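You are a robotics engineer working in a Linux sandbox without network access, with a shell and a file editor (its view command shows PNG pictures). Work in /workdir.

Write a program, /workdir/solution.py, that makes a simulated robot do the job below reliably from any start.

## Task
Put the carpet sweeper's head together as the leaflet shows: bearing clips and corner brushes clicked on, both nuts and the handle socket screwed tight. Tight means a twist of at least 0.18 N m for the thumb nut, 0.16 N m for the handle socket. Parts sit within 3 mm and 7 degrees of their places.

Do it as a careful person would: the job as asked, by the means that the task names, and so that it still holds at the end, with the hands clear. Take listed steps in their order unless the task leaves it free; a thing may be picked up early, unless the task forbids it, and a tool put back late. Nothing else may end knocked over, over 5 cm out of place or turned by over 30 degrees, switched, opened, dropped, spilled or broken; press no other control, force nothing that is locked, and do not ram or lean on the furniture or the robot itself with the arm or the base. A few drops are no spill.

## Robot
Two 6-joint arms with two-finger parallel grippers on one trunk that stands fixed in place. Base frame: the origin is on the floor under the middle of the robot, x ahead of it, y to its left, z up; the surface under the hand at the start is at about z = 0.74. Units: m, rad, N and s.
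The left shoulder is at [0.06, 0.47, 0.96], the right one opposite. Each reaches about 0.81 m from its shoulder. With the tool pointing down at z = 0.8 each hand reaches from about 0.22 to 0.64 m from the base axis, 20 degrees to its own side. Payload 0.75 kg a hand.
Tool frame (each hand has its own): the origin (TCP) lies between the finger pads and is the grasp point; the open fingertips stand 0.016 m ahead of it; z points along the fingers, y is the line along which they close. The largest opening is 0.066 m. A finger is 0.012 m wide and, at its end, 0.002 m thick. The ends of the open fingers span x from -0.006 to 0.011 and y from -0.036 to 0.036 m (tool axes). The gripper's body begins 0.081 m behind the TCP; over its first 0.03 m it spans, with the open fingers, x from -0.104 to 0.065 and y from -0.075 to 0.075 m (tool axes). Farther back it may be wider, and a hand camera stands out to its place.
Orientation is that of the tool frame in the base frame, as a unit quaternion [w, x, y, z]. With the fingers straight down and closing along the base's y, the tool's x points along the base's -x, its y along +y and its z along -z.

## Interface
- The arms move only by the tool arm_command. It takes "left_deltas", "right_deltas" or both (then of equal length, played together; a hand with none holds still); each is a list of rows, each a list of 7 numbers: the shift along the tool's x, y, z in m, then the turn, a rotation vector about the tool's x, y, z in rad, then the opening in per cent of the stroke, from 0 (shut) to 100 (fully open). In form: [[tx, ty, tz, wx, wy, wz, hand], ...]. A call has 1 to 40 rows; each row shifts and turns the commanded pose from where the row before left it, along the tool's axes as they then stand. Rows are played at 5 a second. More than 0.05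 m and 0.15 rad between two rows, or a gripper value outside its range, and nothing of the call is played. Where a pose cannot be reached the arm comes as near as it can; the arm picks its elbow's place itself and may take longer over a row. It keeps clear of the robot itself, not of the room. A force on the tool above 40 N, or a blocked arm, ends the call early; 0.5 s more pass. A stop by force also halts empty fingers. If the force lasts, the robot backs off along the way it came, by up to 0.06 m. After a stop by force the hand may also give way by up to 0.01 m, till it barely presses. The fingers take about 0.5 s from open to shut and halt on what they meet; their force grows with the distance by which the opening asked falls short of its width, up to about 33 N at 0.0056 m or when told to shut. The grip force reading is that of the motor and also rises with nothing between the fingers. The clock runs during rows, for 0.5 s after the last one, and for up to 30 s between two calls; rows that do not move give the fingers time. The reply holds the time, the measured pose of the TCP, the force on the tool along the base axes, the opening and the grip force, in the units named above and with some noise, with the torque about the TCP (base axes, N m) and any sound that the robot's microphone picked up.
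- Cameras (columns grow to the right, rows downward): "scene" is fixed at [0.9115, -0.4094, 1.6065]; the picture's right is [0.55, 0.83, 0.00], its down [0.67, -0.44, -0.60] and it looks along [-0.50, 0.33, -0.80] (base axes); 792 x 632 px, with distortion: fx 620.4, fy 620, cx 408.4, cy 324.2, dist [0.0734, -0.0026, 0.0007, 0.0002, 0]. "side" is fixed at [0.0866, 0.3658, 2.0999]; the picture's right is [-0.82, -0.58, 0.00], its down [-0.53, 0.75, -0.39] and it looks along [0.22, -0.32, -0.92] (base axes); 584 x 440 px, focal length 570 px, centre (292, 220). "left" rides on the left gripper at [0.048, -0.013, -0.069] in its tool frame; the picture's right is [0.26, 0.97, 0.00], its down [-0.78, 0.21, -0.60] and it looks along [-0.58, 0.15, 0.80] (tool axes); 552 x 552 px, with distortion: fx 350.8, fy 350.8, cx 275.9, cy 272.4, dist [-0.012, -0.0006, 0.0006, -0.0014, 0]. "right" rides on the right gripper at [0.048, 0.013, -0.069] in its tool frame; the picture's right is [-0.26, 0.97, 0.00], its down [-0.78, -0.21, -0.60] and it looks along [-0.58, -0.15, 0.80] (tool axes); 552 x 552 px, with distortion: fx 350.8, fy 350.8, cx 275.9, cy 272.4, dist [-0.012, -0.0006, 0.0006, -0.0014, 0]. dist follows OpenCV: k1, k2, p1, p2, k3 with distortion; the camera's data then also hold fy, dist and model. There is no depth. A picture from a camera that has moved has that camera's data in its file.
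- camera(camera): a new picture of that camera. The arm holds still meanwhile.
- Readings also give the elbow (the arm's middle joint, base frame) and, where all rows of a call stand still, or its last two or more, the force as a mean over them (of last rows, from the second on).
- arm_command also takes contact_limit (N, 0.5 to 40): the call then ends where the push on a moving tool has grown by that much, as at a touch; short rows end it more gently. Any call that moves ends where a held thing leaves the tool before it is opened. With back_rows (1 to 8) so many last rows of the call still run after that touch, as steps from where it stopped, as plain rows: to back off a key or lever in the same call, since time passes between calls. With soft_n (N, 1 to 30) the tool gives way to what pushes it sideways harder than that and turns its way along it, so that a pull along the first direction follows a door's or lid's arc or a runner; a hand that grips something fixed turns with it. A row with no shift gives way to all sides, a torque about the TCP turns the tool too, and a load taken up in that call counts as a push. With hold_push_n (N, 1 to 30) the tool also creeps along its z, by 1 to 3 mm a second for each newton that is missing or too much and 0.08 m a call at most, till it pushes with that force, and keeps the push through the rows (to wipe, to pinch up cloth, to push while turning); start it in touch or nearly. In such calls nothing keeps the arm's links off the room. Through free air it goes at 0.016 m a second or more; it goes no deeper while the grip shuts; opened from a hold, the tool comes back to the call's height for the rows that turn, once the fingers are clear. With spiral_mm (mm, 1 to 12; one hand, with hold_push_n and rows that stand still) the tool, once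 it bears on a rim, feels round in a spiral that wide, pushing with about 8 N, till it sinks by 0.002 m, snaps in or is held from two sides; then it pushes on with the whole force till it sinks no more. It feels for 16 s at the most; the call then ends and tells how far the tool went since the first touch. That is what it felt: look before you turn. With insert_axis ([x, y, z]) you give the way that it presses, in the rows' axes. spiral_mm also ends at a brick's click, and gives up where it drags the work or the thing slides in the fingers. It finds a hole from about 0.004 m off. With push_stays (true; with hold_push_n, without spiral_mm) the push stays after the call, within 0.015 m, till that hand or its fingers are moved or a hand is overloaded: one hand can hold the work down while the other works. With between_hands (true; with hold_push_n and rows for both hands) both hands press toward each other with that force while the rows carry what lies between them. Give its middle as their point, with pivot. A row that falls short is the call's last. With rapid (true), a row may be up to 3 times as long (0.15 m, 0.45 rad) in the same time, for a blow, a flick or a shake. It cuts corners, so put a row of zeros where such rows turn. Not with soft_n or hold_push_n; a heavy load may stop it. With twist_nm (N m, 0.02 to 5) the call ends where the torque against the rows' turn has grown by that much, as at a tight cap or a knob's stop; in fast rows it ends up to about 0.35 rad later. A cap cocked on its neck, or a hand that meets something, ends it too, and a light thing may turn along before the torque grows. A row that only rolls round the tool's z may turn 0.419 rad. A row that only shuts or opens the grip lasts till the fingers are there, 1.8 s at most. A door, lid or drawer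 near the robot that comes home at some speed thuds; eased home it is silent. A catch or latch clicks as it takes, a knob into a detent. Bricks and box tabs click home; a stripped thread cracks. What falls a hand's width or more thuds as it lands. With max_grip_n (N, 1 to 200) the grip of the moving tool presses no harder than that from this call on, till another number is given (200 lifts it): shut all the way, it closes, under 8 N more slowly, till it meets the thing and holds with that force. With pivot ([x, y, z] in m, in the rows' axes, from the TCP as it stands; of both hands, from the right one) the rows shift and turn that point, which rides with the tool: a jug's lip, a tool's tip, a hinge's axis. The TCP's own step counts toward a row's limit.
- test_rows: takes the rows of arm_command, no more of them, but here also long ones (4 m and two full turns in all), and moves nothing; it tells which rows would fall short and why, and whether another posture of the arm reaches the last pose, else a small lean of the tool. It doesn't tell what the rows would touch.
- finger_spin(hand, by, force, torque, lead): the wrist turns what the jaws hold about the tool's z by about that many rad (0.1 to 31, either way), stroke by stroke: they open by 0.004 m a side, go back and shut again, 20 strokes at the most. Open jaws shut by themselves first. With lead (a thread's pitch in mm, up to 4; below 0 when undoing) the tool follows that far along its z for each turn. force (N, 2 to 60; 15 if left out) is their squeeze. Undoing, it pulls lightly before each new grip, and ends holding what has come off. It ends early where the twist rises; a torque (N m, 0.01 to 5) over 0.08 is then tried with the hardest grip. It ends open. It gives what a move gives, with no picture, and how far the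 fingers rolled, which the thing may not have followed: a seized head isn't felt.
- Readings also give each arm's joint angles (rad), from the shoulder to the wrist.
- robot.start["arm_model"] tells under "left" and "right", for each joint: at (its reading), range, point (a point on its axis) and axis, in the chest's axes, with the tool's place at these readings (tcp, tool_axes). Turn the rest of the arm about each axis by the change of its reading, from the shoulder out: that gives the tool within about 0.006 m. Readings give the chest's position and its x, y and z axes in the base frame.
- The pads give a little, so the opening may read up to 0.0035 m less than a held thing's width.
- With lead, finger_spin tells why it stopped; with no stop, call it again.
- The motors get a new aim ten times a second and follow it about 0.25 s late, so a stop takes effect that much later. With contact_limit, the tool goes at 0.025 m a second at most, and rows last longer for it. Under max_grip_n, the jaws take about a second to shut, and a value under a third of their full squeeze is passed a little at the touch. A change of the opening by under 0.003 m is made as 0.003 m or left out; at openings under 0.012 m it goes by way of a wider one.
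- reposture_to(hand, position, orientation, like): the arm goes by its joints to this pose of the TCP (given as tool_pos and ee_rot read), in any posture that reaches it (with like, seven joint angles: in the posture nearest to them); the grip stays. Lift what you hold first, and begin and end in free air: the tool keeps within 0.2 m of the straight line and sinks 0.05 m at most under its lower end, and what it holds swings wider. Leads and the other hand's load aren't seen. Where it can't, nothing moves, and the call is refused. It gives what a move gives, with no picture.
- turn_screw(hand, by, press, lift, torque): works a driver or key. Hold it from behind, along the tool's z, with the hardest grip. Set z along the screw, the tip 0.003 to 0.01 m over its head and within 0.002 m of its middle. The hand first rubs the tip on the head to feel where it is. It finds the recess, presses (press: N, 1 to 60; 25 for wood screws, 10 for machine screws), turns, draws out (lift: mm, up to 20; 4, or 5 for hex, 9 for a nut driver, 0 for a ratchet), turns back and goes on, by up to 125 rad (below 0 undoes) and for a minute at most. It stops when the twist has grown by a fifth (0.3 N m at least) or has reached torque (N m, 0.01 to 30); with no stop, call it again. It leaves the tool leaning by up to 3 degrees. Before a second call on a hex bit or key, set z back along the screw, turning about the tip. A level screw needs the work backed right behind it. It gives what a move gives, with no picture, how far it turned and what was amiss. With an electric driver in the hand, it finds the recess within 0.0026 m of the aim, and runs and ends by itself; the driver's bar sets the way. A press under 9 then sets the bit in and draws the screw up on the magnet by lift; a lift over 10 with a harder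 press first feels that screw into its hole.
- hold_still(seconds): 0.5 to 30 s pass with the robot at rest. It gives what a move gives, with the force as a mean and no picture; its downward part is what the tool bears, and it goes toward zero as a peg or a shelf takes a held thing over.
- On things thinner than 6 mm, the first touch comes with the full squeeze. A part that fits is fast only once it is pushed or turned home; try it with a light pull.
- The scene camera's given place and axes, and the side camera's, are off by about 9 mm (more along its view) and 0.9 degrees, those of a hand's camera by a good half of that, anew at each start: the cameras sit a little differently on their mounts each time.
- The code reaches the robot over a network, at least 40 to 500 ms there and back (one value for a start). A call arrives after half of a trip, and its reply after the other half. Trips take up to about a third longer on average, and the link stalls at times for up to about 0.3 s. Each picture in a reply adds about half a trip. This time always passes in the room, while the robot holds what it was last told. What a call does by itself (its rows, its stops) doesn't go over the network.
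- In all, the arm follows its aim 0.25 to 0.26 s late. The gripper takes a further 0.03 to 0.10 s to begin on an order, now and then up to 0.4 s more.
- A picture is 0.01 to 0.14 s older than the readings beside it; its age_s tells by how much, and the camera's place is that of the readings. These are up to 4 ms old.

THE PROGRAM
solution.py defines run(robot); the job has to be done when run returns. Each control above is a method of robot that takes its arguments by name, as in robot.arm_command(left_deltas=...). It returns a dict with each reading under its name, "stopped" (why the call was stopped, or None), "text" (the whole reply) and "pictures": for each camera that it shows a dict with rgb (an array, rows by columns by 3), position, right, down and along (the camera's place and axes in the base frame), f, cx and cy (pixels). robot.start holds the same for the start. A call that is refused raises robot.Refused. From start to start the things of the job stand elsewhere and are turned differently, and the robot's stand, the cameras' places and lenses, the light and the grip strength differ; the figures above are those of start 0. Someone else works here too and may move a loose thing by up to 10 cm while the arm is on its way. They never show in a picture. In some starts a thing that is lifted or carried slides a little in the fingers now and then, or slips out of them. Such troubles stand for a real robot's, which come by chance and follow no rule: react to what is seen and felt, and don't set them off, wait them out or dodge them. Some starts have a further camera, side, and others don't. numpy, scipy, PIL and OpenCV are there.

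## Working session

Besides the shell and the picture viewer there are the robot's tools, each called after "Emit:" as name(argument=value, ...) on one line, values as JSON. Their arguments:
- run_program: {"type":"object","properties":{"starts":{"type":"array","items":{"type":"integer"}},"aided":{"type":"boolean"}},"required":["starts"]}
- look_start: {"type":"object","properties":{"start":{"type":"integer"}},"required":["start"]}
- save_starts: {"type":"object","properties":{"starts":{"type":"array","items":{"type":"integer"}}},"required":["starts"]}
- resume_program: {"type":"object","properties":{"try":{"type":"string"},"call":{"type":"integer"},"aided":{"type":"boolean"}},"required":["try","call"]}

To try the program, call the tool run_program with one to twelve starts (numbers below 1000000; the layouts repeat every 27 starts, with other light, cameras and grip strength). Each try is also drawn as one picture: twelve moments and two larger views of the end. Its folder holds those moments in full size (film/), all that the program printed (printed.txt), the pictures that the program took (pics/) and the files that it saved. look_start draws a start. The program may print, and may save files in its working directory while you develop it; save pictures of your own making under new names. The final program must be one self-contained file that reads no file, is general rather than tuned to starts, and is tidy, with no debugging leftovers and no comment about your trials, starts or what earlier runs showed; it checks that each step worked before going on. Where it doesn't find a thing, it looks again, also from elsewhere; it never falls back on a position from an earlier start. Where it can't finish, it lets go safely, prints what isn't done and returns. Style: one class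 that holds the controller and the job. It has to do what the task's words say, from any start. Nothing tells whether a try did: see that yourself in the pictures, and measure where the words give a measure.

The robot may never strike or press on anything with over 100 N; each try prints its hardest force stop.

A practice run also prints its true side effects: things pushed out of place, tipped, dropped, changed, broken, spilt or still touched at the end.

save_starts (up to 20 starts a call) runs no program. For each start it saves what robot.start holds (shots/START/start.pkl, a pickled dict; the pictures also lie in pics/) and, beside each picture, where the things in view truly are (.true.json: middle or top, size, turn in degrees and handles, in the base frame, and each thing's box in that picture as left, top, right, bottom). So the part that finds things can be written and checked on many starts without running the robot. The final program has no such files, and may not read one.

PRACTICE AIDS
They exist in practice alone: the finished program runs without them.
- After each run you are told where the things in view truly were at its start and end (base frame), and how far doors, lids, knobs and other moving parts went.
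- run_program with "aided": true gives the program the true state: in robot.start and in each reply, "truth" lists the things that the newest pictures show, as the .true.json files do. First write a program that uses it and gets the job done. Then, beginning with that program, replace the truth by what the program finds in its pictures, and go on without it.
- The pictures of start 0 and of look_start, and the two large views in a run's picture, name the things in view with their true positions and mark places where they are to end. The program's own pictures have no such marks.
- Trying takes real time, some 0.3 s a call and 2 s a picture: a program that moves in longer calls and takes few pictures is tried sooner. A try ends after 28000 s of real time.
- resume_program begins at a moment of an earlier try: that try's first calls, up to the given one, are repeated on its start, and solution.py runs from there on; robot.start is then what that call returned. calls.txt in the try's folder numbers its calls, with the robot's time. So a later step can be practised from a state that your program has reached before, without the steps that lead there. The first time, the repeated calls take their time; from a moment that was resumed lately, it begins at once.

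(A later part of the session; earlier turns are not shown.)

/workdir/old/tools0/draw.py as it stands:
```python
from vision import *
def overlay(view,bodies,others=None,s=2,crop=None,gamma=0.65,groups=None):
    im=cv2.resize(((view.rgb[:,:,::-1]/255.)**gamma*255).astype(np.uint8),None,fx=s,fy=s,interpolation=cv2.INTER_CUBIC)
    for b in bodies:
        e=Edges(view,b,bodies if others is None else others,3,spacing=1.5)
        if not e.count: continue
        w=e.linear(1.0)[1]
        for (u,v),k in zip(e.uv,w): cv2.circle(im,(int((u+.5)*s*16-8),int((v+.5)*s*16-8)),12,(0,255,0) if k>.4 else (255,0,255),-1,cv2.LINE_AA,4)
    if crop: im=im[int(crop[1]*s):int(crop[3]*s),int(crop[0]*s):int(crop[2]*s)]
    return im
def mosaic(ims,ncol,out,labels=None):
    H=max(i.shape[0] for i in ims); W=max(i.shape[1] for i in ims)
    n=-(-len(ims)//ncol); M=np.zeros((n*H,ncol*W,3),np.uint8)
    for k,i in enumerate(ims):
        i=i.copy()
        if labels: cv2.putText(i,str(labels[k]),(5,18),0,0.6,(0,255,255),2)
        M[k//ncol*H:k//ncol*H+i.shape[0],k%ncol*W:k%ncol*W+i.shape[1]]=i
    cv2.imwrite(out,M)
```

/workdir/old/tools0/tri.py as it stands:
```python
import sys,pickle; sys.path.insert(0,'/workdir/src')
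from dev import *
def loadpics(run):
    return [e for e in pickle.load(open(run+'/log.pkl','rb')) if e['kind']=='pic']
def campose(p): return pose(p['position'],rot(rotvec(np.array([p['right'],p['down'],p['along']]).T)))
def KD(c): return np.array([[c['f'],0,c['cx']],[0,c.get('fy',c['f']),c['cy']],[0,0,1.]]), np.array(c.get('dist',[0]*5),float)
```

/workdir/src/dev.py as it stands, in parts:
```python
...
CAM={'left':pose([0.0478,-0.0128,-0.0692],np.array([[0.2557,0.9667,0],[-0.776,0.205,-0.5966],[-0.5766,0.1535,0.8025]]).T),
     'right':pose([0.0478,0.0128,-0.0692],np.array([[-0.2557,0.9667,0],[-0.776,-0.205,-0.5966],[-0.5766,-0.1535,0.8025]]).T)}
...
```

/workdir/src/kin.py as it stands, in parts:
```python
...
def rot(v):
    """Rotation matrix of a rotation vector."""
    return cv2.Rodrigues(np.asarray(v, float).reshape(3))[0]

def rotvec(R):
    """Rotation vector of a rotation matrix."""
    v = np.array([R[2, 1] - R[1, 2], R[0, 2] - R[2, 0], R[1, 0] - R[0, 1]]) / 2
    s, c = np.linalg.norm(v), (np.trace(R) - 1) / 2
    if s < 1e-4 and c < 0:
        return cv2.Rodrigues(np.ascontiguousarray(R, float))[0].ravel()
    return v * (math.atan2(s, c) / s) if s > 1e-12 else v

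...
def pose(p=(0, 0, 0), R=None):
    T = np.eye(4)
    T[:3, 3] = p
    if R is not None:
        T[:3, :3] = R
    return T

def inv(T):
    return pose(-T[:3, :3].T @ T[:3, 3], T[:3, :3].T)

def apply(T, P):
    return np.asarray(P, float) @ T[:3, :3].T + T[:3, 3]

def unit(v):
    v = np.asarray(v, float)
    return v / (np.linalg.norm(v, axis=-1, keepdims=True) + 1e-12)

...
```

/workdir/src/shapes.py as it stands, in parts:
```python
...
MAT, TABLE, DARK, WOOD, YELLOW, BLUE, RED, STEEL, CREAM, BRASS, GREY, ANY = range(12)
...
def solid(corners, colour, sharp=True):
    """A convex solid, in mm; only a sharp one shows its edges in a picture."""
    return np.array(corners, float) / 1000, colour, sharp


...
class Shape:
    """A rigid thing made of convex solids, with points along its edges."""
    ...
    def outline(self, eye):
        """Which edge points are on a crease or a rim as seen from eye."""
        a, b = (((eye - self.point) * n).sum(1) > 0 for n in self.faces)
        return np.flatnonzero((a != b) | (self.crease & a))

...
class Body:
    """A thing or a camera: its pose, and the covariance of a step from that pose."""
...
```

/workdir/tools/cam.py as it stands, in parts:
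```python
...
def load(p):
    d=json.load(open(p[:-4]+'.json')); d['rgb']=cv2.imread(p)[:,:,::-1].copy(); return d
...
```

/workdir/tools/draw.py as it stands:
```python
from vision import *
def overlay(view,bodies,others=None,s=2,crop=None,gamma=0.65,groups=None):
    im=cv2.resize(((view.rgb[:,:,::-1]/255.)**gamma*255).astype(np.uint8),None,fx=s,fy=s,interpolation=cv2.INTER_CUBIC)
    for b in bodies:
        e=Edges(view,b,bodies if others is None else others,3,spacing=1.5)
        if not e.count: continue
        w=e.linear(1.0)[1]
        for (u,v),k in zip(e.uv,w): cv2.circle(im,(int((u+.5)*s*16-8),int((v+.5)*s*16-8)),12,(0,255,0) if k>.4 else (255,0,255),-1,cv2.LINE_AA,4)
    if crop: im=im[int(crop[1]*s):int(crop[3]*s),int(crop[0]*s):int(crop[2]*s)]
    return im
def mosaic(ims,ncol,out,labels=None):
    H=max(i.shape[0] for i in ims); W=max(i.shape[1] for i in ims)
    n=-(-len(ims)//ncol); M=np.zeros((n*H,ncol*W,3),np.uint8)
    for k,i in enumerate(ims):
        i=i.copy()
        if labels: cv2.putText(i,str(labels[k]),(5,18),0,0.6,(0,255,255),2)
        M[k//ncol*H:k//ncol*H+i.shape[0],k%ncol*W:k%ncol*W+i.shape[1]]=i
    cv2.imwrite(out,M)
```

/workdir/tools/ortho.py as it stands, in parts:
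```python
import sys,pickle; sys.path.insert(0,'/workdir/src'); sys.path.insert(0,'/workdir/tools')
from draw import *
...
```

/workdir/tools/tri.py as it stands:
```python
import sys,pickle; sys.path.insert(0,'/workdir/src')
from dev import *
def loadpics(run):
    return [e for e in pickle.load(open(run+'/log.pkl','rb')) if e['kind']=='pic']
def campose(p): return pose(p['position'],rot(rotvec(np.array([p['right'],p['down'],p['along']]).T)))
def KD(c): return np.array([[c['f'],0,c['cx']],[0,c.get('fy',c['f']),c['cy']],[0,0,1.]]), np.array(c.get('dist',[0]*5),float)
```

View /workdir/v/a.png

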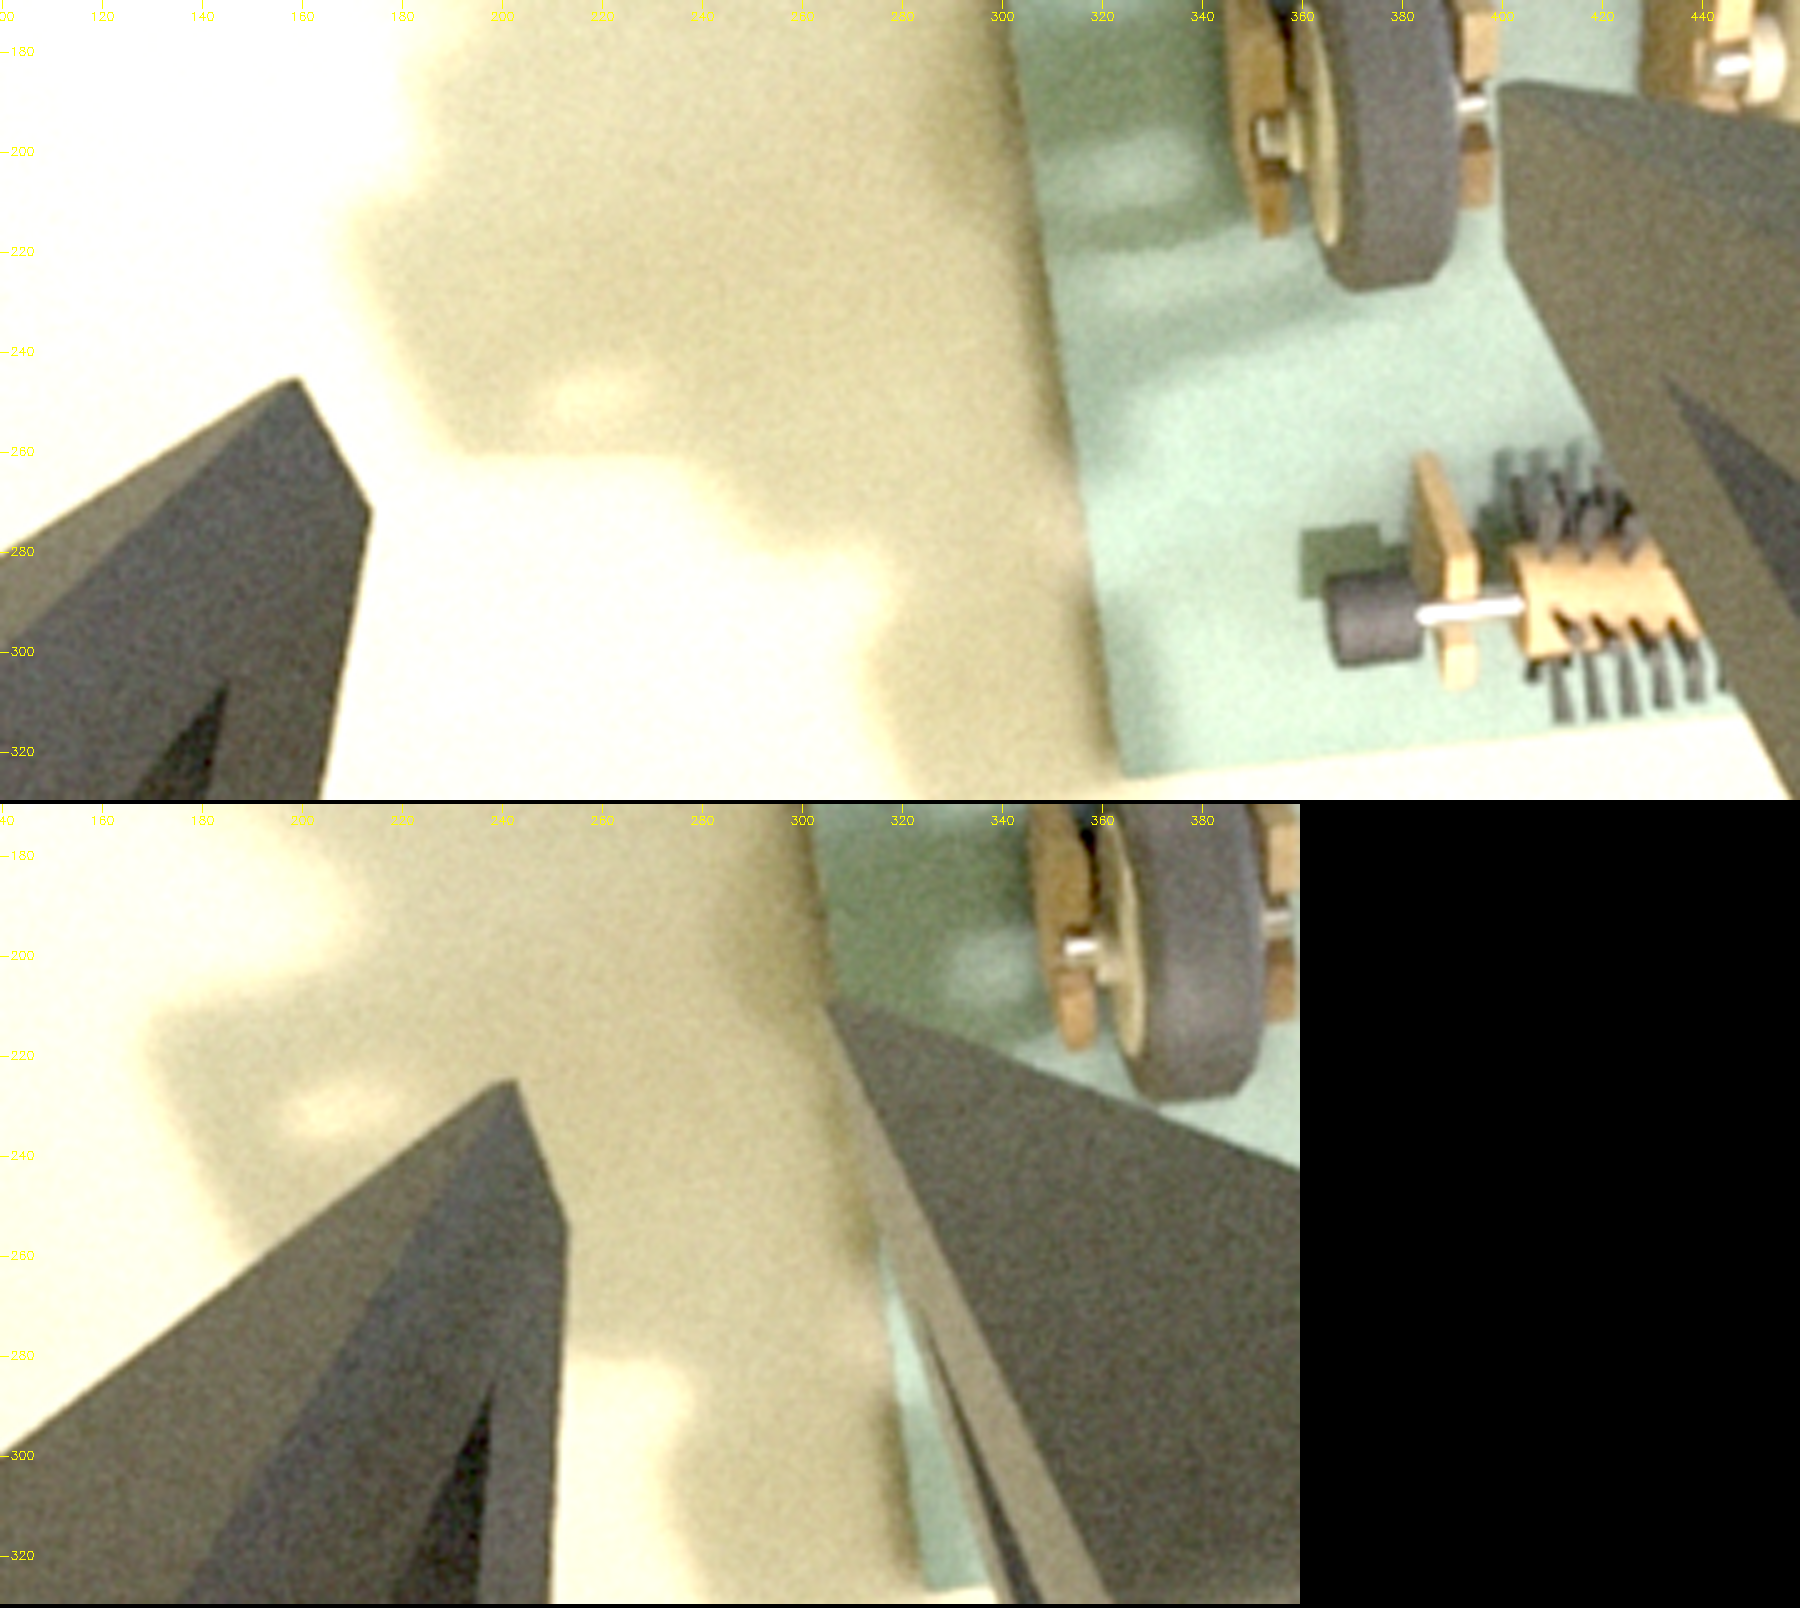

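```bash
cd /workdir; cat > src/vision.py <<'E'
import numpy as np
import cv2
from shapes import *


def step_of(d):
    return pose(d[:3], rot(d[3:]))


def gap(A, B):
    """The step that leads from pose A to pose B, in A's axes."""
    D = inv(A) @ B
    return np.concatenate([D[:3, 3], rotvec(D[:3, :3])])


def spread(T, shift, turn):
    """Covariance of a step from T that stays within so many m and rad, along and about the outer axes."""
    root = np.kron(np.eye(2), T[:3, :3].T) * np.concatenate([np.ones(3) * shift, np.ones(3) * turn])
    return root @ root.T


def sample(image, uv):
    return cv2.remap(image, uv[..., 0].astype(np.float32), uv[..., 1].astype(np.float32), cv2.INTER_LINEAR, borderMode=cv2.BORDER_REPLICATE)


class View(Body):
    """A picture, with its camera's pose and the bodies that it may show."""

    def __init__(self, picture):
        R = rot(rotvec(np.array([picture['right'], picture['down'], picture['along']]).T))
        super().__init__(pose(picture['position'], R))
        self.told = self.T.copy()
        self.f = np.array([picture['f'], picture.get('fy', picture['f'])])
        self.c = np.array([picture['cx'], picture['cy']])
        self.dist = np.array(picture.get('dist', [0] * 5), float)
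        self.rgb = np.asarray(picture['rgb'])
        self.tone = cv2.GaussianBlur(self.rgb.astype(np.float32), (0, 0), 0.7)
        self.size = np.array(self.rgb.shape[1::-1])
        self.odds = None

    def pixels(self, X):
        """Pixels of points given in the camera's axes."""
        p = X[:, :2] / np.maximum(X[:, 2:], 1e-3)
        x, y = p.T
        r2 = np.minimum(x * x + y * y, 4)
        k1, k2, p1, p2 = self.dist[:4]
        bend = np.stack([2 * p1 * x * y + p2 * (r2 + 2 * x * x), p1 * (r2 + 2 * y * y) + 2 * p2 * x * y], 1)
        return (p * (1 + k1 * r2 + k2 * r2 * r2)[:, None] + bend * (r2 < 4)[:, None]) * self.f + self.c

    def project(self, P):
        return self.pixels(apply(inv(self.T), np.atleast_2d(P)))

    def rays(self, uv):
        """Directions through pixels, in the outer axes."""
        uv = np.atleast_2d(uv).astype(float)
        X = np.ones((len(uv), 3))
        X[:, :2] = (uv - self.c) / self.f
        for _ in range(2):
            X[:, :2] += (uv - self.pixels(X)) / self.f
        return X @ self.T[:3, :3].T

    def on_level(self, uv, z):
        d = self.rays(uv)
        return self.T[:3, 3] + d * ((z - self.T[2, 3]) / np.minimum(d[:, 2:], -1e-3))

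    def shows(self, uv):
        return np.all((uv > 3) & (uv < self.size - 4), axis=-1)

    def cast(self, bodies, rays, shrink=0.0):
        """Depth, colour and number of the body that each ray meets first."""
        depth, colour, which = np.full(len(rays), np.inf), np.full(len(rays), ANY), np.full(len(rays), -1)
        for i, b in enumerate(bodies):
            d, c = b.shape.cast(apply(inv(b.T), self.T[:3, 3]), rays @ b.T[:3, :3], shrink)
            nearer = d < depth
            depth[nearer], colour[nearer], which[nearer] = d[nearer], c[nearer], i
        return depth, colour, which


class Edges:
    """The edge points of a body that a view should show, and the picture's edges near each."""

    def __init__(self, view, body, others, reach, spacing=3.0):
        self.view, self.body, shape = view, body, body.shape
        M = inv(view.T) @ body.T
        k = shape.outline(inv(M)[:3, 3])
        X = apply(M, shape.point[k])
        uv = view.pixels(X)
        along = (view.pixels(X + 0.1 * shape.tangent[k] @ M[:3, :3].T) - uv) * 10
        thinned = np.arange(len(k)) * 0.618034 % 1 * spacing < np.linalg.norm(along, axis=1)
        i = np.flatnonzero((X[:, 2] > 0.015) & view.shows(uv) & thinned)
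        scene = [body] + [b for b in others if b is not body]
        i = i[view.cast(scene, X[i] @ view.T[:3, :3].T, 1.5e-4)[0] > 1 - 6e-4 / X[i, 2] * 0 + (X[i, 2] - 6e-4) / X[i, 2] - 1]
        self.index, self.P, self.uv, along = k[i], shape.point[k[i]], uv[i], unit(along[i])
        self.normal = along[:, ::-1] * [1, -1]
        self.count = len(i)
        if self.count:
            rays = view.rays(np.vstack([self.uv + s * self.normal for s in (-1.5, 1.5)]))
            self.sides = view.cast(scene, rays)[1].reshape(2, -1)
            self._search(along, reach)

    def _search(self, along, reach):
        steps = np.arange(-reach - 2, reach + 3)
        line = self.uv[:, None] + steps[:, None] * self.normal[:, None]
        tones = [sample(self.view.tone, line + s * along[:, None]) for s in (-1.5, 0, 1.5)]
        tone = sum(tones) / 3
        slope = np.linalg.norm(tone[:, 2:] - tone[:, :-2], axis=2)
        before, here, after = slope[:, :-2], slope[:, 1:-1], slope[:, 2:]
        cross = np.linalg.norm(tones[2] - tones[0], axis=2)[:, 2:-2]
        level = tone[:, 2:-2].mean(2) + 22
        strength = np.maximum((here - 0.7 * cross) / level - 0.03, 0) * (here >= before) * (here > after)
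        strength = strength / (strength + 0.15) * self.view.shows(line[:, 2:-2]) * self._likely(line)
        offset = steps[2:-2] + 0.5 * (after - before) / np.maximum(2 * here - before - after, 1e-6)
        best = np.argsort(-strength, axis=1)[:, :2 + reach // 3]
        self.strength = np.take_along_axis(strength, best, 1)
        self.offset = np.clip(np.take_along_axis(offset, best, 1), -reach - 1, reach + 1)

    def _likely(self, line):
        return 1

    def linear(self, sigma):
        """Residuals, weights and their derivatives for the body's and the camera's pose."""
        M = inv(self.view.T) @ self.body.T
        X = apply(M, self.P)
        miss = ((self.view.pixels(X) - self.uv) * self.normal).sum(1)[:, None] - self.offset
        w = self.strength * np.exp(-0.5 * (miss / sigma) ** 2)
        total = w.sum(1)
        g = self.normal * self.view.f / X[:, 2:]
        g = np.column_stack([g, -(g * X[:, :2]).sum(1) / X[:, 2]])
        h = g @ M[:3, :3]
        return (w * miss).sum(1) / (total + 1e-9), total / (total + 0.12), np.hstack([h, np.cross(self.P, h)]), np.hstack([-g, np.cross(g, X)])

    def support(self):
        """Share of the edge points that have an edge of the picture on them."""
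        return self.linear(1.0)[1].mean() if self.count else 0.0
E
sed -i 's/> 1 - 6e-4 \/ X\[i, 2\] \* 0 + (X\[i, 2\] - 6e-4) \/ X\[i, 2\] - 1\]/> 1 - 6e-4 \/ X[i, 2]]/' src/vision.py; grep -n "6e-4" src/vision.py
cat > tools/fing0.py <<'E'
import sys; sys.path[:0]=['/workdir/tools','/workdir/src']
from tri import *
from vision import *
from scipy.optimize import least_squares
E=loadpics('runs/010_start3'); v=View(E[0]['pic'])
# vertices: A,B,Ao(outer),C(inner bulge start),Co,D(inner back -x)
names=['A','B','C','Co','D']
x0=np.array([8,0,16, -2,0,16, 18,2,-30, 18,15,-30, -25,3,-50.]+[0]*6)
pts=[(65.9,-1,'A',159,245.5),(65.9,-1,'B',174,272),(65.9,1,'A',399.5,187.5),(65.9,1,'B',401,221.5),(17,-1,'A',242.5,225),(17,-1,'B',253,254),(17,1,'A',304.5,210),
(33,-1,'A',214,233),(33,-1,'B',226,262),(33,1,'A',337,203),(33,1,'B',342,237),(33,1,'C',435,322),(17,-1,'Co',55,378),(17,-1,'C',157,377),(17,1,'Co',505,291),(17,1,'C',372,340),(0,-1,'Co',108,366),(0,1,'Co',437,308),(0,-1,'C',210,358),(0,1,'C',281,357)]
lines=[(65.9,-1,'B','D',124,550),(65.9,1,'B','D',551,495),(33,-1,'B','D',205,550),(17,-1,'B','D',240,550)]
def pr(x,w,s,n):
    p=x[3*names.index(n):][:3].copy(); p[1]=s*(p[1]+w/2); v.T=CAM['right']@step_of(x[-6:]/1000); return v.project(p/1000)[0]
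def res(x):
    r=[pr(x,w,s,n)-(a,b) for w,s,n,a,b in pts]
    for w,s,n,m,a,b in lines:
        p,q=pr(x,w,s,n),pr(x,w,s,m); d=unit(q-p); r.append([d[0]*(b-p[1])-d[1]*(a-p[0])])
    return np.concatenate(r+[x[-6:]/[3,3,3,5,5,5],[x[2]-16,x[0]+x[3]-5,x[14]+50]])
s=least_squares(res,x0); print(s.x[:15].reshape(5,3),s.x[15:],res(s.x).round(1))
E
python tools/fing0.py
```

```text
92:        i = i[view.cast(scene, X[i] @ view.T[:3, :3].T, 1.5e-4)[0] > 1 - 6e-4 / X[i, 2]]
[[  7.4932   0.0453  15.7492]
 [ -2.588    0.0947  16.024 ]
 [ 19.0461   4.3142 -40.4389]
 [ 15.8123  22.9277 -34.5711]
 [-28.37     7.5742 -49.9589]] [-2.6833 -1.9715  0.8875  3.7073 12.5651  2.7977] [-0.3 -0.3 -0.1  0.9  1.1  0.3  1.3  0.2  0.4  0.2  0.7  1.   1.1  0.3  0.7 -1.1  1.  -1.  -1.   0.1 -0.4 -1.7  1.4  2.2  0.9 -0.5 -6.7 -0.6  1.2  1.1 -9.6 -2.2 -0.5
  1.8 -1.4 -2.3  6.6  6.5  6.9 -5.5  1.1 -0.6 -3.3  1.5 -0.9 -0.7  0.3  0.7  2.5  0.6 -0.3 -0.1  0. ]
```

```bash
cd /workdir; cat > tools/pfit.py <<'E'
import sys; sys.path[:0]=['/workdir/tools','/workdir/src']
from vision import *
from scipy.spatial import cKDTree
def bary(solids,shape,step=0.002):
    rows=[];keys=[];o=0
    for corners,_,sharp in solids:
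        if sharp:
            hull=ConvexHull(corners); normal=hull.equations[:,:3]
            for (f,k),g in np.ndenumerate(hull.neighbors):
                if f<g and normal[f]@normal[g]<0.9999:
                    ia,ib=np.delete(hull.simplices[f],k); a,b=corners[ia],corners[ib]; n=max(1,round(np.linalg.norm(b-a)/step))
                    for j in range(n):
                        s=(j+.5)/n; rows.append((ia+o,ib+o,s)); keys.append([*(a+s*(b-a)),*normal[f],*normal[g]])
        o+=len(corners)
    i=cKDTree(keys).query(np.hstack([shape.point,*shape.faces]))[1]; R=np.array(rows)[i]
    return R[:,0].astype(int),R[:,1].astype(int),R[:,2:]
def ba(build,P,B,V,priors,reach,free=None,scene=None,sp=4,P0=None,sd=1.0):
    """priors: {key:(T0,cov)}; a view's key is view.key if present."""
    names=list(P) if free is None else list(free); sol=build(P); S={k:Shape(v) for k,v in sol.items()}; BY={k:bary(sol[k],S[k]) for k in S}
    for b in B: b.shape=S[b.kind]
    scene=scene or (lambda v:B)
    G=[Edges(v,b,scene(v),reach,sp) for v in V for b in scene(v) if b in B]; G=[g for g in G if g.count]
    arr=lambda P:{k:np.vstack([s[0] for s in v]) for k,v in build(P).items()}
    A0=arr(P); dA={k:[] for k in A0}
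    for j,n in enumerate(names):
        A=arr({**P,n:P[n]+.1})
        for k in A:
            d=(A[k]-A0[k])*10
            if np.abs(d).max()>1e-9: dA[k].append((j,d))
    at={b:np.arange(6)+6*i+len(names) for i,b in enumerate(priors)}; N=len(names)+6*len(at); key=lambda v:getattr(v,'key',v)
    P0=P0 or dict(P)
    for sigma in np.geomspace(max(reach/2,1),max(reach/6,.8),5):
        H=np.zeros((N,N)); g=np.zeros(N); A=arr(P)
        H[:len(names),:len(names)]+=np.eye(len(names))/sd**2; g[:len(names)]+=[(P[n]-P0[n])/sd**2 for n in names]
        for b,(T,C) in priors.items(): W=np.linalg.inv(C); H[np.ix_(at[b],at[b])]+=W; g[at[b]]+=W@gap(T,b.T)
        for e in G:
            k=e.body.kind; ia,ib,s=(x[e.index] for x in BY[k]); mix=lambda a:a[ia]*(1-s)+a[ib]*s; e.P=mix(A[k])
            r,w,Jb,Jc=e.linear(sigma); w=w/(4*sigma**2)
            Js=[np.stack([(mix(d)*Jb[:,:3]).sum(1) for _,d in dA[k]],1)] if dA[k] else []; ix=[np.array([j for j,_ in dA[k]],int)]
            for b,J in((e.body,Jb),(key(e.view),Jc)):
                if b in at: Js.append(J); ix.append(at[b])
            if not Js: continue
            J=np.hstack(Js); ix=np.concatenate(ix)
            H[np.ix_(ix,ix)]+=J.T@(w[:,None]*J); g[ix]+=J.T@(w*r)
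        d=-np.linalg.solve(H,g)
        for j,n in enumerate(names): P[n]+=d[j]
        for b in at: b.T=b.T@step_of(d[at[b]])
        for v in V: v.T=key(v).T
    S={k:Shape(v) for k,v in build(P).items()}
    for b in B: b.shape=S[b.kind]
    print(reach,round(sum(g.support()*g.count for g in G)/sum(g.count for g in G),3),flush=True)
    return dict(zip(names,np.sqrt(np.diag(np.linalg.inv(H)))))
E
cat > tools/fing1.py <<'E'
import sys; sys.path[:0]=['/workdir/tools','/workdir/src']
from tri import *
from pfit import *
from draw import *
P=dict(ax=7.5,bx=-2.6,az=16,bz=16,y0=0,t=1.0,ki=.08,ko=.43,cx=17.,dx=-22.,cxo=15.5,dxo=-22.)
def build(P):
    class p: pass
    for k,v in P.items(): setattr(p,k,v)
    S={}; L=50
    for s in BOTH:
        tip=[(p.ax,p.y0,p.az),(p.bx,p.y0,p.bz),(p.ax,p.y0+p.t,p.az),(p.bx,p.y0+p.t,p.bz)]
        back=[(p.cx,p.y0+p.ki*L,p.az-L),(p.dx,p.y0+p.ki*L,p.bz-L),(p.cx,p.y0+p.t+p.ko*L,p.az-L),(p.dx,p.y0+p.t+p.ko*L,p.bz-L)]
        root=[(x,y,z) for x in(p.dx-8,25) for y in(6,24) for z in(-44,-70)]
        S[s]=[solid(np.array(tip+back)*[1,s,1],DARK),solid(np.array(back+root)*[1,s,1]-[0,0,0],DARK,False)]
    return S
V=[];B=[];pri={}
for run in('runs/010_start3','runs/010_start4'):
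    E=loadpics(run)[:12]
    for h in('right','left'):
        m=Body(CAM[h].copy()); pri[m]=(CAM[h],np.diag([.003]*3+[.005]*3)**2); m.h=h; m.V=[]
        for e in E:
            if e['c']!=h: continue
            v=View(e['pic']); v.key=m; w=e['r'][h+'_width']; v.B=[Body(pose([0,s*w/2,0]),s) for s in BOTH]; B+=v.B; V.append(v); v.T=m.T; m.V.append(v)
S={k:Shape(v) for k,v in build(P).items()}
for b in B: b.shape=S[b.kind]
# coarse mount by dark-mask overlap
for m in pri:
    v=m.V[0]; dark=cv2.GaussianBlur(np.where(v.rgb.max(2)<60,1,-1).astype(np.float32),(0,0),2)
    uv=np.mgrid[4:548:6,4:548:6].reshape(2,-1).T.astype(float); from scipy.optimize import minimize
    def cost(d):
        v.T=CAM[m.h]@pose(d/1000); hit=v.cast(v.B,v.rays(uv))[2]>=0; return -sample(dark,uv[hit][None]).sum()
    r=minimize(cost,np.zeros(3),method='Nelder-Mead',options=dict(initial_simplex=np.vstack([np.zeros(3),np.eye(3)*4]),maxfev=150)); m.T=CAM[m.h]@pose(r.x/1000); print(r.x)
    for v in m.V: v.T=m.T
P0=dict(P)
for reach in(14,10,7,5,4,3,3): sd=ba(build,P,B,V,pri,reach,[k for k in P if k not in('az','cxo','dxo')],lambda v:v.B,P0=P0,sd=2)
print({k:(round(P[k],3),round(sd.get(k,0),3)) for k in P})
for m in pri: print(m.h,gap(CAM[m.h],m.T)*1000)
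ids=[0,2,3,4,6,8]
mosaic([overlay(V[i],V[i].B,s=1.1,gamma=.5) for i in ids],3,'v/a.png',ids)
E
python tools/fing1.py
```

```text
[-1.3261 -2.8646  4.0478]
[-6.3767 -4.0483 -4.8843]
[-7.6966  0.9676  8.0509]
[ 4.963  -2.963  10.4464]
14 0.681
10 0.689
7 0.691
5 0.691
4 0.687
3 0.696
3 0.693
{'ax': (np.float64(6.835), np.float64(0.843)), 'bx': (np.float64(-3.151), np.float64(0.846)), 'az': (16, 0), 'bz': (np.float64(15.123), np.float64(0.276)), 'y0': (np.float64(-0.035), np.float64(0.042)), 't': (np.float64(1.493), np.float64(0.103)), 'ki': (np.float64(0.101), np.float64(0.002)), 'ko': (np.float64(0.449), np.float64(0.004)), 'cx': (np.float64(16.413), np.float64(0.833)), 'dx': (np.float64(-21.405), np.float64(0.846)), 'cxo': (15.5, 0), 'dxo': (-22.0, 0)}
right [-1.3694 -1.9723  0.085  -4.793   3.1023  3.9825]
left [ -6.129   -1.1261 -10.7826  12.7699  -0.9234   9.6301]
right [-8.6075  2.3818  4.8894 -3.109   2.6095 -4.5795]
left [ 4.6023 -2.1452  8.5446 -0.4881  2.566  -0.5596]
```

View /workdir/v/a.png

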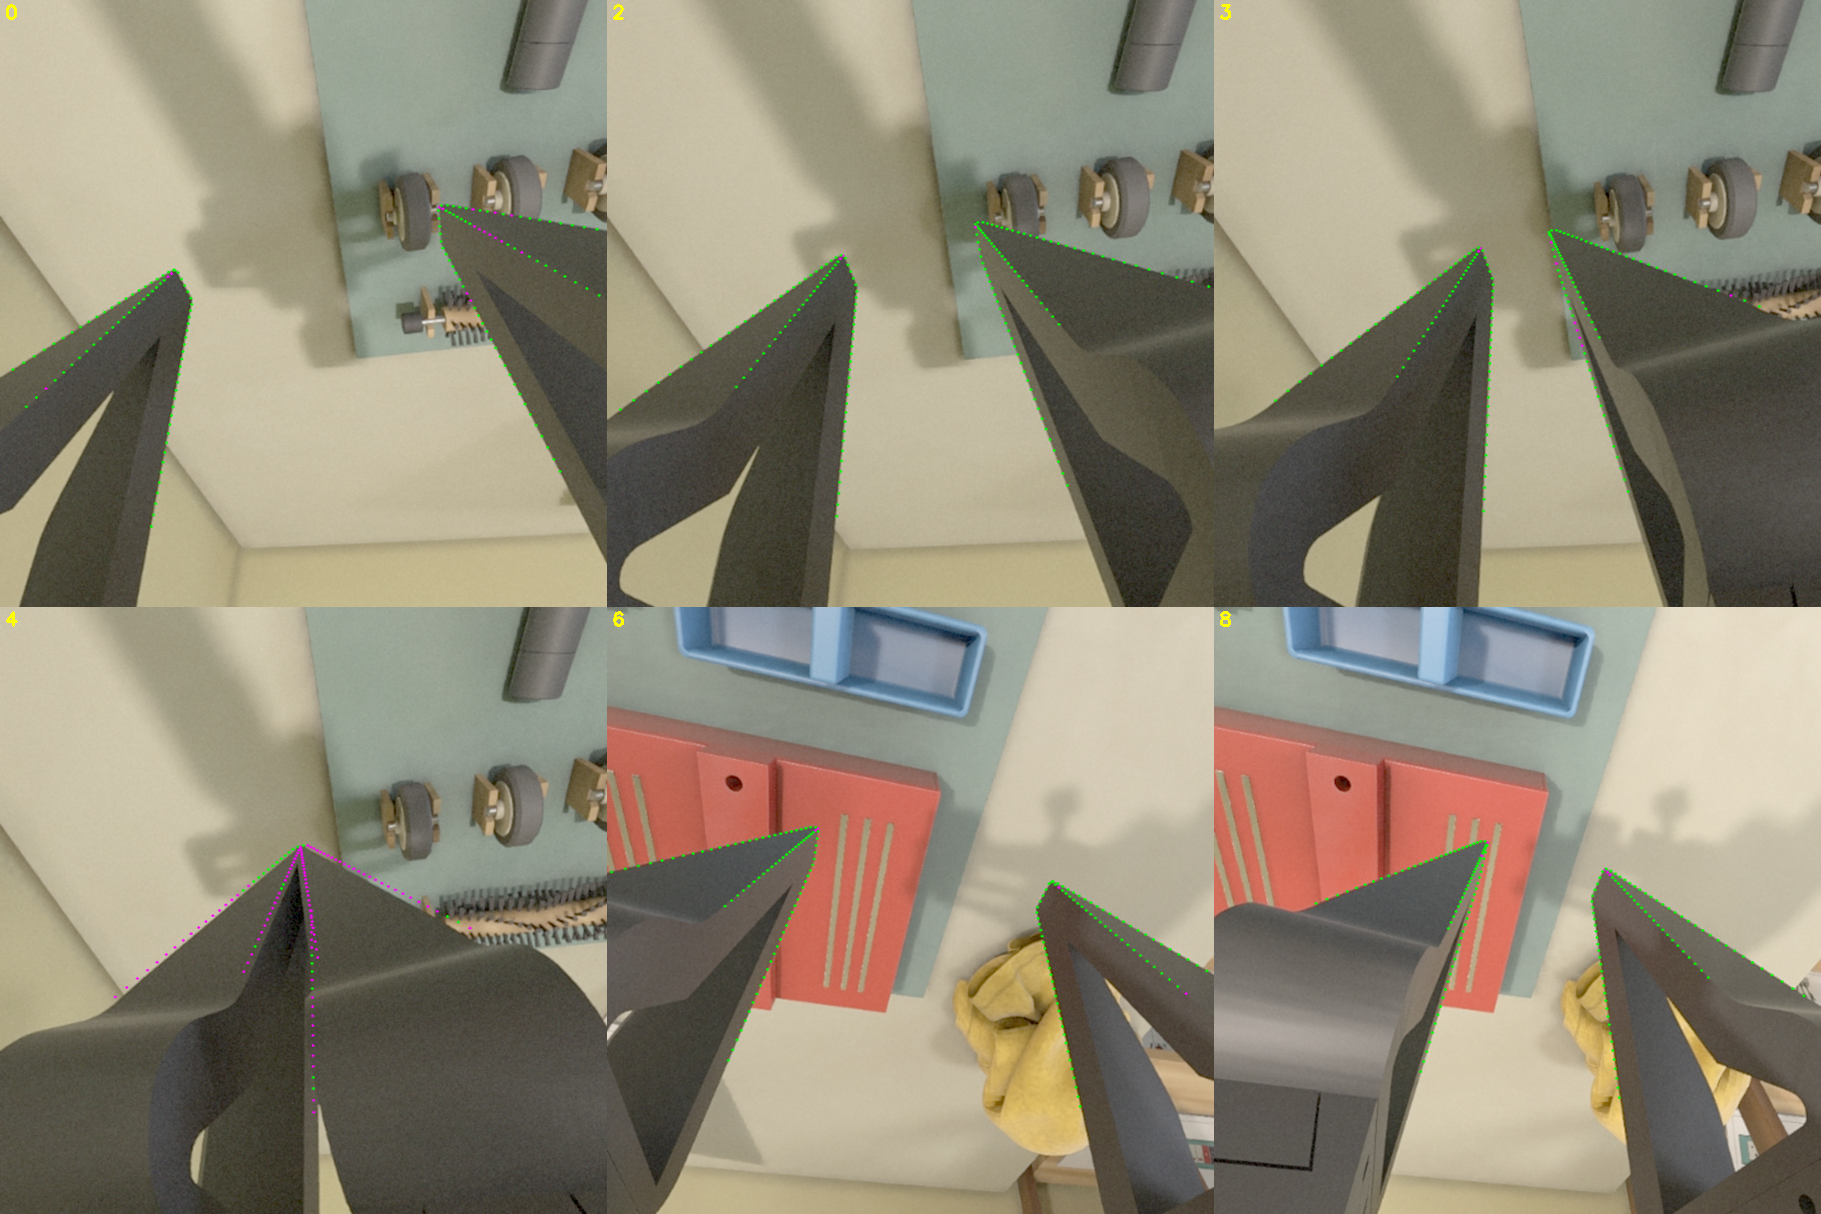

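```bash
cd /workdir; cat > tools/fing2.py <<'E'
import sys; sys.path[:0]=['/workdir/tools','/workdir/src']
from tri import *
from pfit import *
from draw import *
def finger(s):
    tip=[(x,y,z) for x,z in((6.8,16),(-3.15,15.1)) for y in(0,1.5)]
    waist=[(x,y,z) for x,z in((16.4,-34),(-21.4,-34.9)) for y in(5,23.9)]
    root=[(x,y,z) for x,z in((25,-47),(28,-55),(24,-64),(-31,-58),(-28,-66)) for y in(6,27)]
    return [solid(np.array(tip+waist)*[1,s,1],DARK),solid(np.array(waist+root)*[1,s,1],DARK,False),box((-26,22),(s*3,s*27),(-60,-82),DARK,False)]
FS={s:Shape(finger(s)) for s in BOTH}
def fingers(T,w): return [Body(T@pose([0,s*w/2,0]),'finger',FS[s]) for s in BOTH]
def adjust(groups,priors,sigmas):
    at={b:slice(6*i,6*i+6) for i,b in enumerate(priors)}; key=lambda v:getattr(v,'key',v)
    for sigma in sigmas:
        H,g=np.zeros((6*len(at),)*2),np.zeros(6*len(at))
        for b,(T,C) in priors.items(): W=np.linalg.inv(C); H[at[b],at[b]]+=W; g[at[b]]+=W@gap(T,b.T)
        for e in groups:
            if e.count:
                r,w,*J=e.linear(sigma); w=w/(4*sigma**2); links=[(at[b],j) for b,j in zip((e.body,key(e.view)),J) if b in at]
                for a,Ja in links:
                    g[a]+=Ja.T@(w*r)
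                    for b,Jb in links: H[a,b]+=Ja.T@(w[:,None]*Jb)
        d=-np.linalg.solve(H,g)
        for b in at: b.T=b.T@step_of(d[at[b]])
        for e in groups: e.view.T=key(e.view).T
    return H
def mount(h,views,widths):
    m=Body(CAM[h].copy()); pri={m:(CAM[h],np.diag([.006]*3+[.008]*3)**2)}
    shifts=np.mgrid[-18:18.1:1.5,-18:18.1:1.5,-21:21.1:3].reshape(3,-1).T/1000; score=0
    for v,w in zip(views,widths):
        v.key=m; v.T=m.T; v.B=fingers(np.eye(4),w); grey=cv2.GaussianBlur(np.log(v.tone.mean(2)+22),(0,0),1.5)
        for b in v.B:
            e=Edges(v,b,v.B,1,12); k=e.sides[0]!=e.sides[1]; out=e.normal[k]*np.where(e.sides[0][k]==DARK,1,-1)[:,None]
            X=apply(inv(v.T)@b.T,e.P[k])[None]-shifts[:,None]; uv=v.pixels(X.reshape(-1,3)).reshape(len(shifts),-1,2)
            score=score+np.clip(sample(grey,uv+4*out)-sample(grey,uv-4*out),-.2,.4).sum(1)
    m.T=m.T@pose(shifts[score.argmax()])
    for v in views: v.T=m.T
    for reach in(10,5,3):
        G=[Edges(v,b,v.B,reach) for v in views for b in v.B]; H=adjust(G,pri,np.geomspace(max(reach/2,1),max(reach/6,.8),6))
    return m.T,np.mean([g.support() for g in G]),np.sqrt(np.diag(np.linalg.inv(H)))
if __name__=='__main__':
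    out={'left':[],'right':[]}
    for s in range(29):
        st=pickle.load(open(f'shots/{s}/start.pkl','rb'))
        for h in out:
            v=View(st['pictures'][h]); T,sup,sd=mount(h,[v],[st[h+'_width']]); out[h].append([*gap(CAM[h],T)*1000,sup,*((T@inv(CAM[h]))[:3,3]*1000),*rotvec((T@inv(CAM[h]))[:3,:3])*1000,*(T[:3,3]-CAM[h][:3,3])*1000])
    for h in out:
        a=np.array(out[h]); print(h,a[:,6].round(2)); print(a.mean(0).round(1)); print(a.std(0).round(1)); print(np.abs(a).max(0).round(1))
    print(sd*1000)
E
time python tools/fing2.py
```

```text
left [0.65 0.72 0.76 0.71 0.78 0.74 0.78 0.73 0.72 0.75 0.82 0.7  0.76 0.77 0.76 0.72 0.73 0.76 0.73 0.79 0.76 0.76 0.76 0.59 0.76 0.74 0.76 0.75 0.75]
[ 0.5  1.8 -1.3  2.6 -0.2 -1.   0.7 -0.4  0.6 -2.   1.4  2.3 -0.6 -0.5  0.7 -2.1]
[3.3 3.  6.5 4.9 5.  5.3 0.  4.  4.  5.7 4.8 4.7 5.7 3.9 3.8 5.7]
[ 6.2  8.1 12.1 14.  12.1 13.7  0.8  8.2  8.1 12.8 15.6 12.2 12.5  8.6  7.9 13. ]
right [0.76 0.66 0.79 0.78 0.78 0.72 0.75 0.76 0.67 0.7  0.77 0.74 0.74 0.78 0.79 0.78 0.74 0.76 0.75 0.76 0.77 0.78 0.77 0.73 0.7  0.79 0.76 0.77 0.77]
[ 0.5  3.2 -0.1  1.4  0.9  1.9  0.8 -2.5 -0.1 -1.9 -2.1  0.9  1.  -2.6 -0.2 -1.9]
[2.7 2.7 3.9 4.3 3.6 5.3 0.  4.1 2.7 2.7 4.6 4.1 4.8 4.  2.6 2.7]
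[ 8.4  7.7  8.9 11.2 10.9 15.7  0.8  9.7  9.4  7.4  9.1 10.2 13.6  9.8  9.3  7.4]
[0.4023 0.2548 0.2365 2.7859 3.9635 1.4834]
real	0m4.761s
user	0m4.227s
sys	0m0.695s
```

```bash
cd /workdir; python - <<'E'
import cv2,numpy as np,pickle
P=pickle.load(open('v/ba1.pkl','rb'))[0]; print({k:round(float(v),1) for k,v in P.items()})
def g(f):
    im=cv2.imread(f)/255.
    return (np.clip(im*1.3,0,1)**0.65*255).astype(np.uint8)
import glob
fs=sorted(glob.glob('runs/005_start3/p/*.png'))[:39]
ims=[]
for f in fs:
    i=cv2.resize(g(f)[:400],None,fx=.55,fy=.55,interpolation=cv2.INTER_AREA); cv2.putText(i,f[-7:-4],(5,18),0,.6,(0,255,255),2); ims.append(i)
ims+=[0*ims[0]]*3
cv2.imwrite('v/a.png',np.vstack([np.hstack(ims[i:i+6]) for i in range(0,42,6)]))
E
```

```text
{'bx': 87.9, 'by': 100.2, 'H': 34.6, 'S': 95.7, 'px': 79.9, 'py': 127.2, 'pz': 26.0, 'pr': 2.8, 'bl': 59.9, 'bo': 113.0, 'bI': 105.1, 'bh': 15.6, 'no': 95.7, 'ni': 87.7, 'nl': 83.9, 'bi': 72.2, 'iw': 70.0, 'iw2': 73.3, 'ow': 97.0, 'ex': 87.2, 'ex2': 73.0, 'ey': 134.1, 'ez': 14.6, 'ez0': 14.6, 'ws': 31.9, 'w': 3.7, 'sz': 23.7, 'wb': 9.3, 'fx': 22.3, 'fz': 11.5, 'fz0': 11.5, 'cr': 6.8, 'cz': 60.6, 'sr': 2.8, 'bp': 3.9, 'b0': 11.8, 'b1': 23.8, 'b00': 9.7, 'g0': 22.2, 'g1': 22.2, 'g2': 30.4, 'g3': 31.0, 'gy': 64.2, 'gz': 35.1, 'mx0': -235.1, 'mx1': 124.9, 'my0': -439.4, 'my1': 440.5, 'wcx': -25.0, 'wcy': -220.3, 'wcw': 14.1, 'wc0': 11.4, 'wc1': 15.5, 'wch': 27.8, 'rcx': 65.2, 'rcy': -312.6, 'rcw': 13.9, 'rc0': 71.6, 'rc1': 75.9, 'rch': 27.9, 'ycx': -140.0, 'ycy': -60.0, 'ycw': 19.9, 'yc0': 45.0, 'yc1': 55.0, 'ych': 9.6, 'ycH': 14.0, 'ycw0': 13.0, 'ccx': -139.9, 'ccy': 160.2, 'cc0': 58.1, 'cc1': 57.9, 'ccw': 11.9, 'ccg': -0.0, 'cch': 17.9, 'rr': 8.9, 'rl': 62.2, 'ra': -0.0, 'rcr': 7.6, 'rcl': 78.2, 'wr': 22.1, 'ww': 6.9, 'whr':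 16.1, 'whw': 6.8, 'wbr': 5.3, 'wbw': 11.0, 'wa': 1.2, 'kz': 7.4, 'kx': 4.8, 'ky': 3.4, 'kl': 11.1, 'kly': 4.8, 'ph': 31.6, 'pt': 2.6, 'ptw': 5.8, 'ptx': 15.0, 'cb': 25.0, 'cpl': 69.1, 'cpt': 1.5, 'cpi': 57.2, 'hr': 9.0, 'hh': 36.5, 'hw': 17.1, 'hx': 92.2, 'hy': 104.3, 'hhr': 3.9, 'hrx': 92.8, 'yt': 7.7, 'ybr': 10.8, 'ybz': 19.8, 'ysr': 3.2, 'yhr': 3.7, 'nr': 13.1, 'nh': 3.0, 'kr': 11.0, 'kL': 35.0, 'kh': 4.0, 'kH': 8.0}
```

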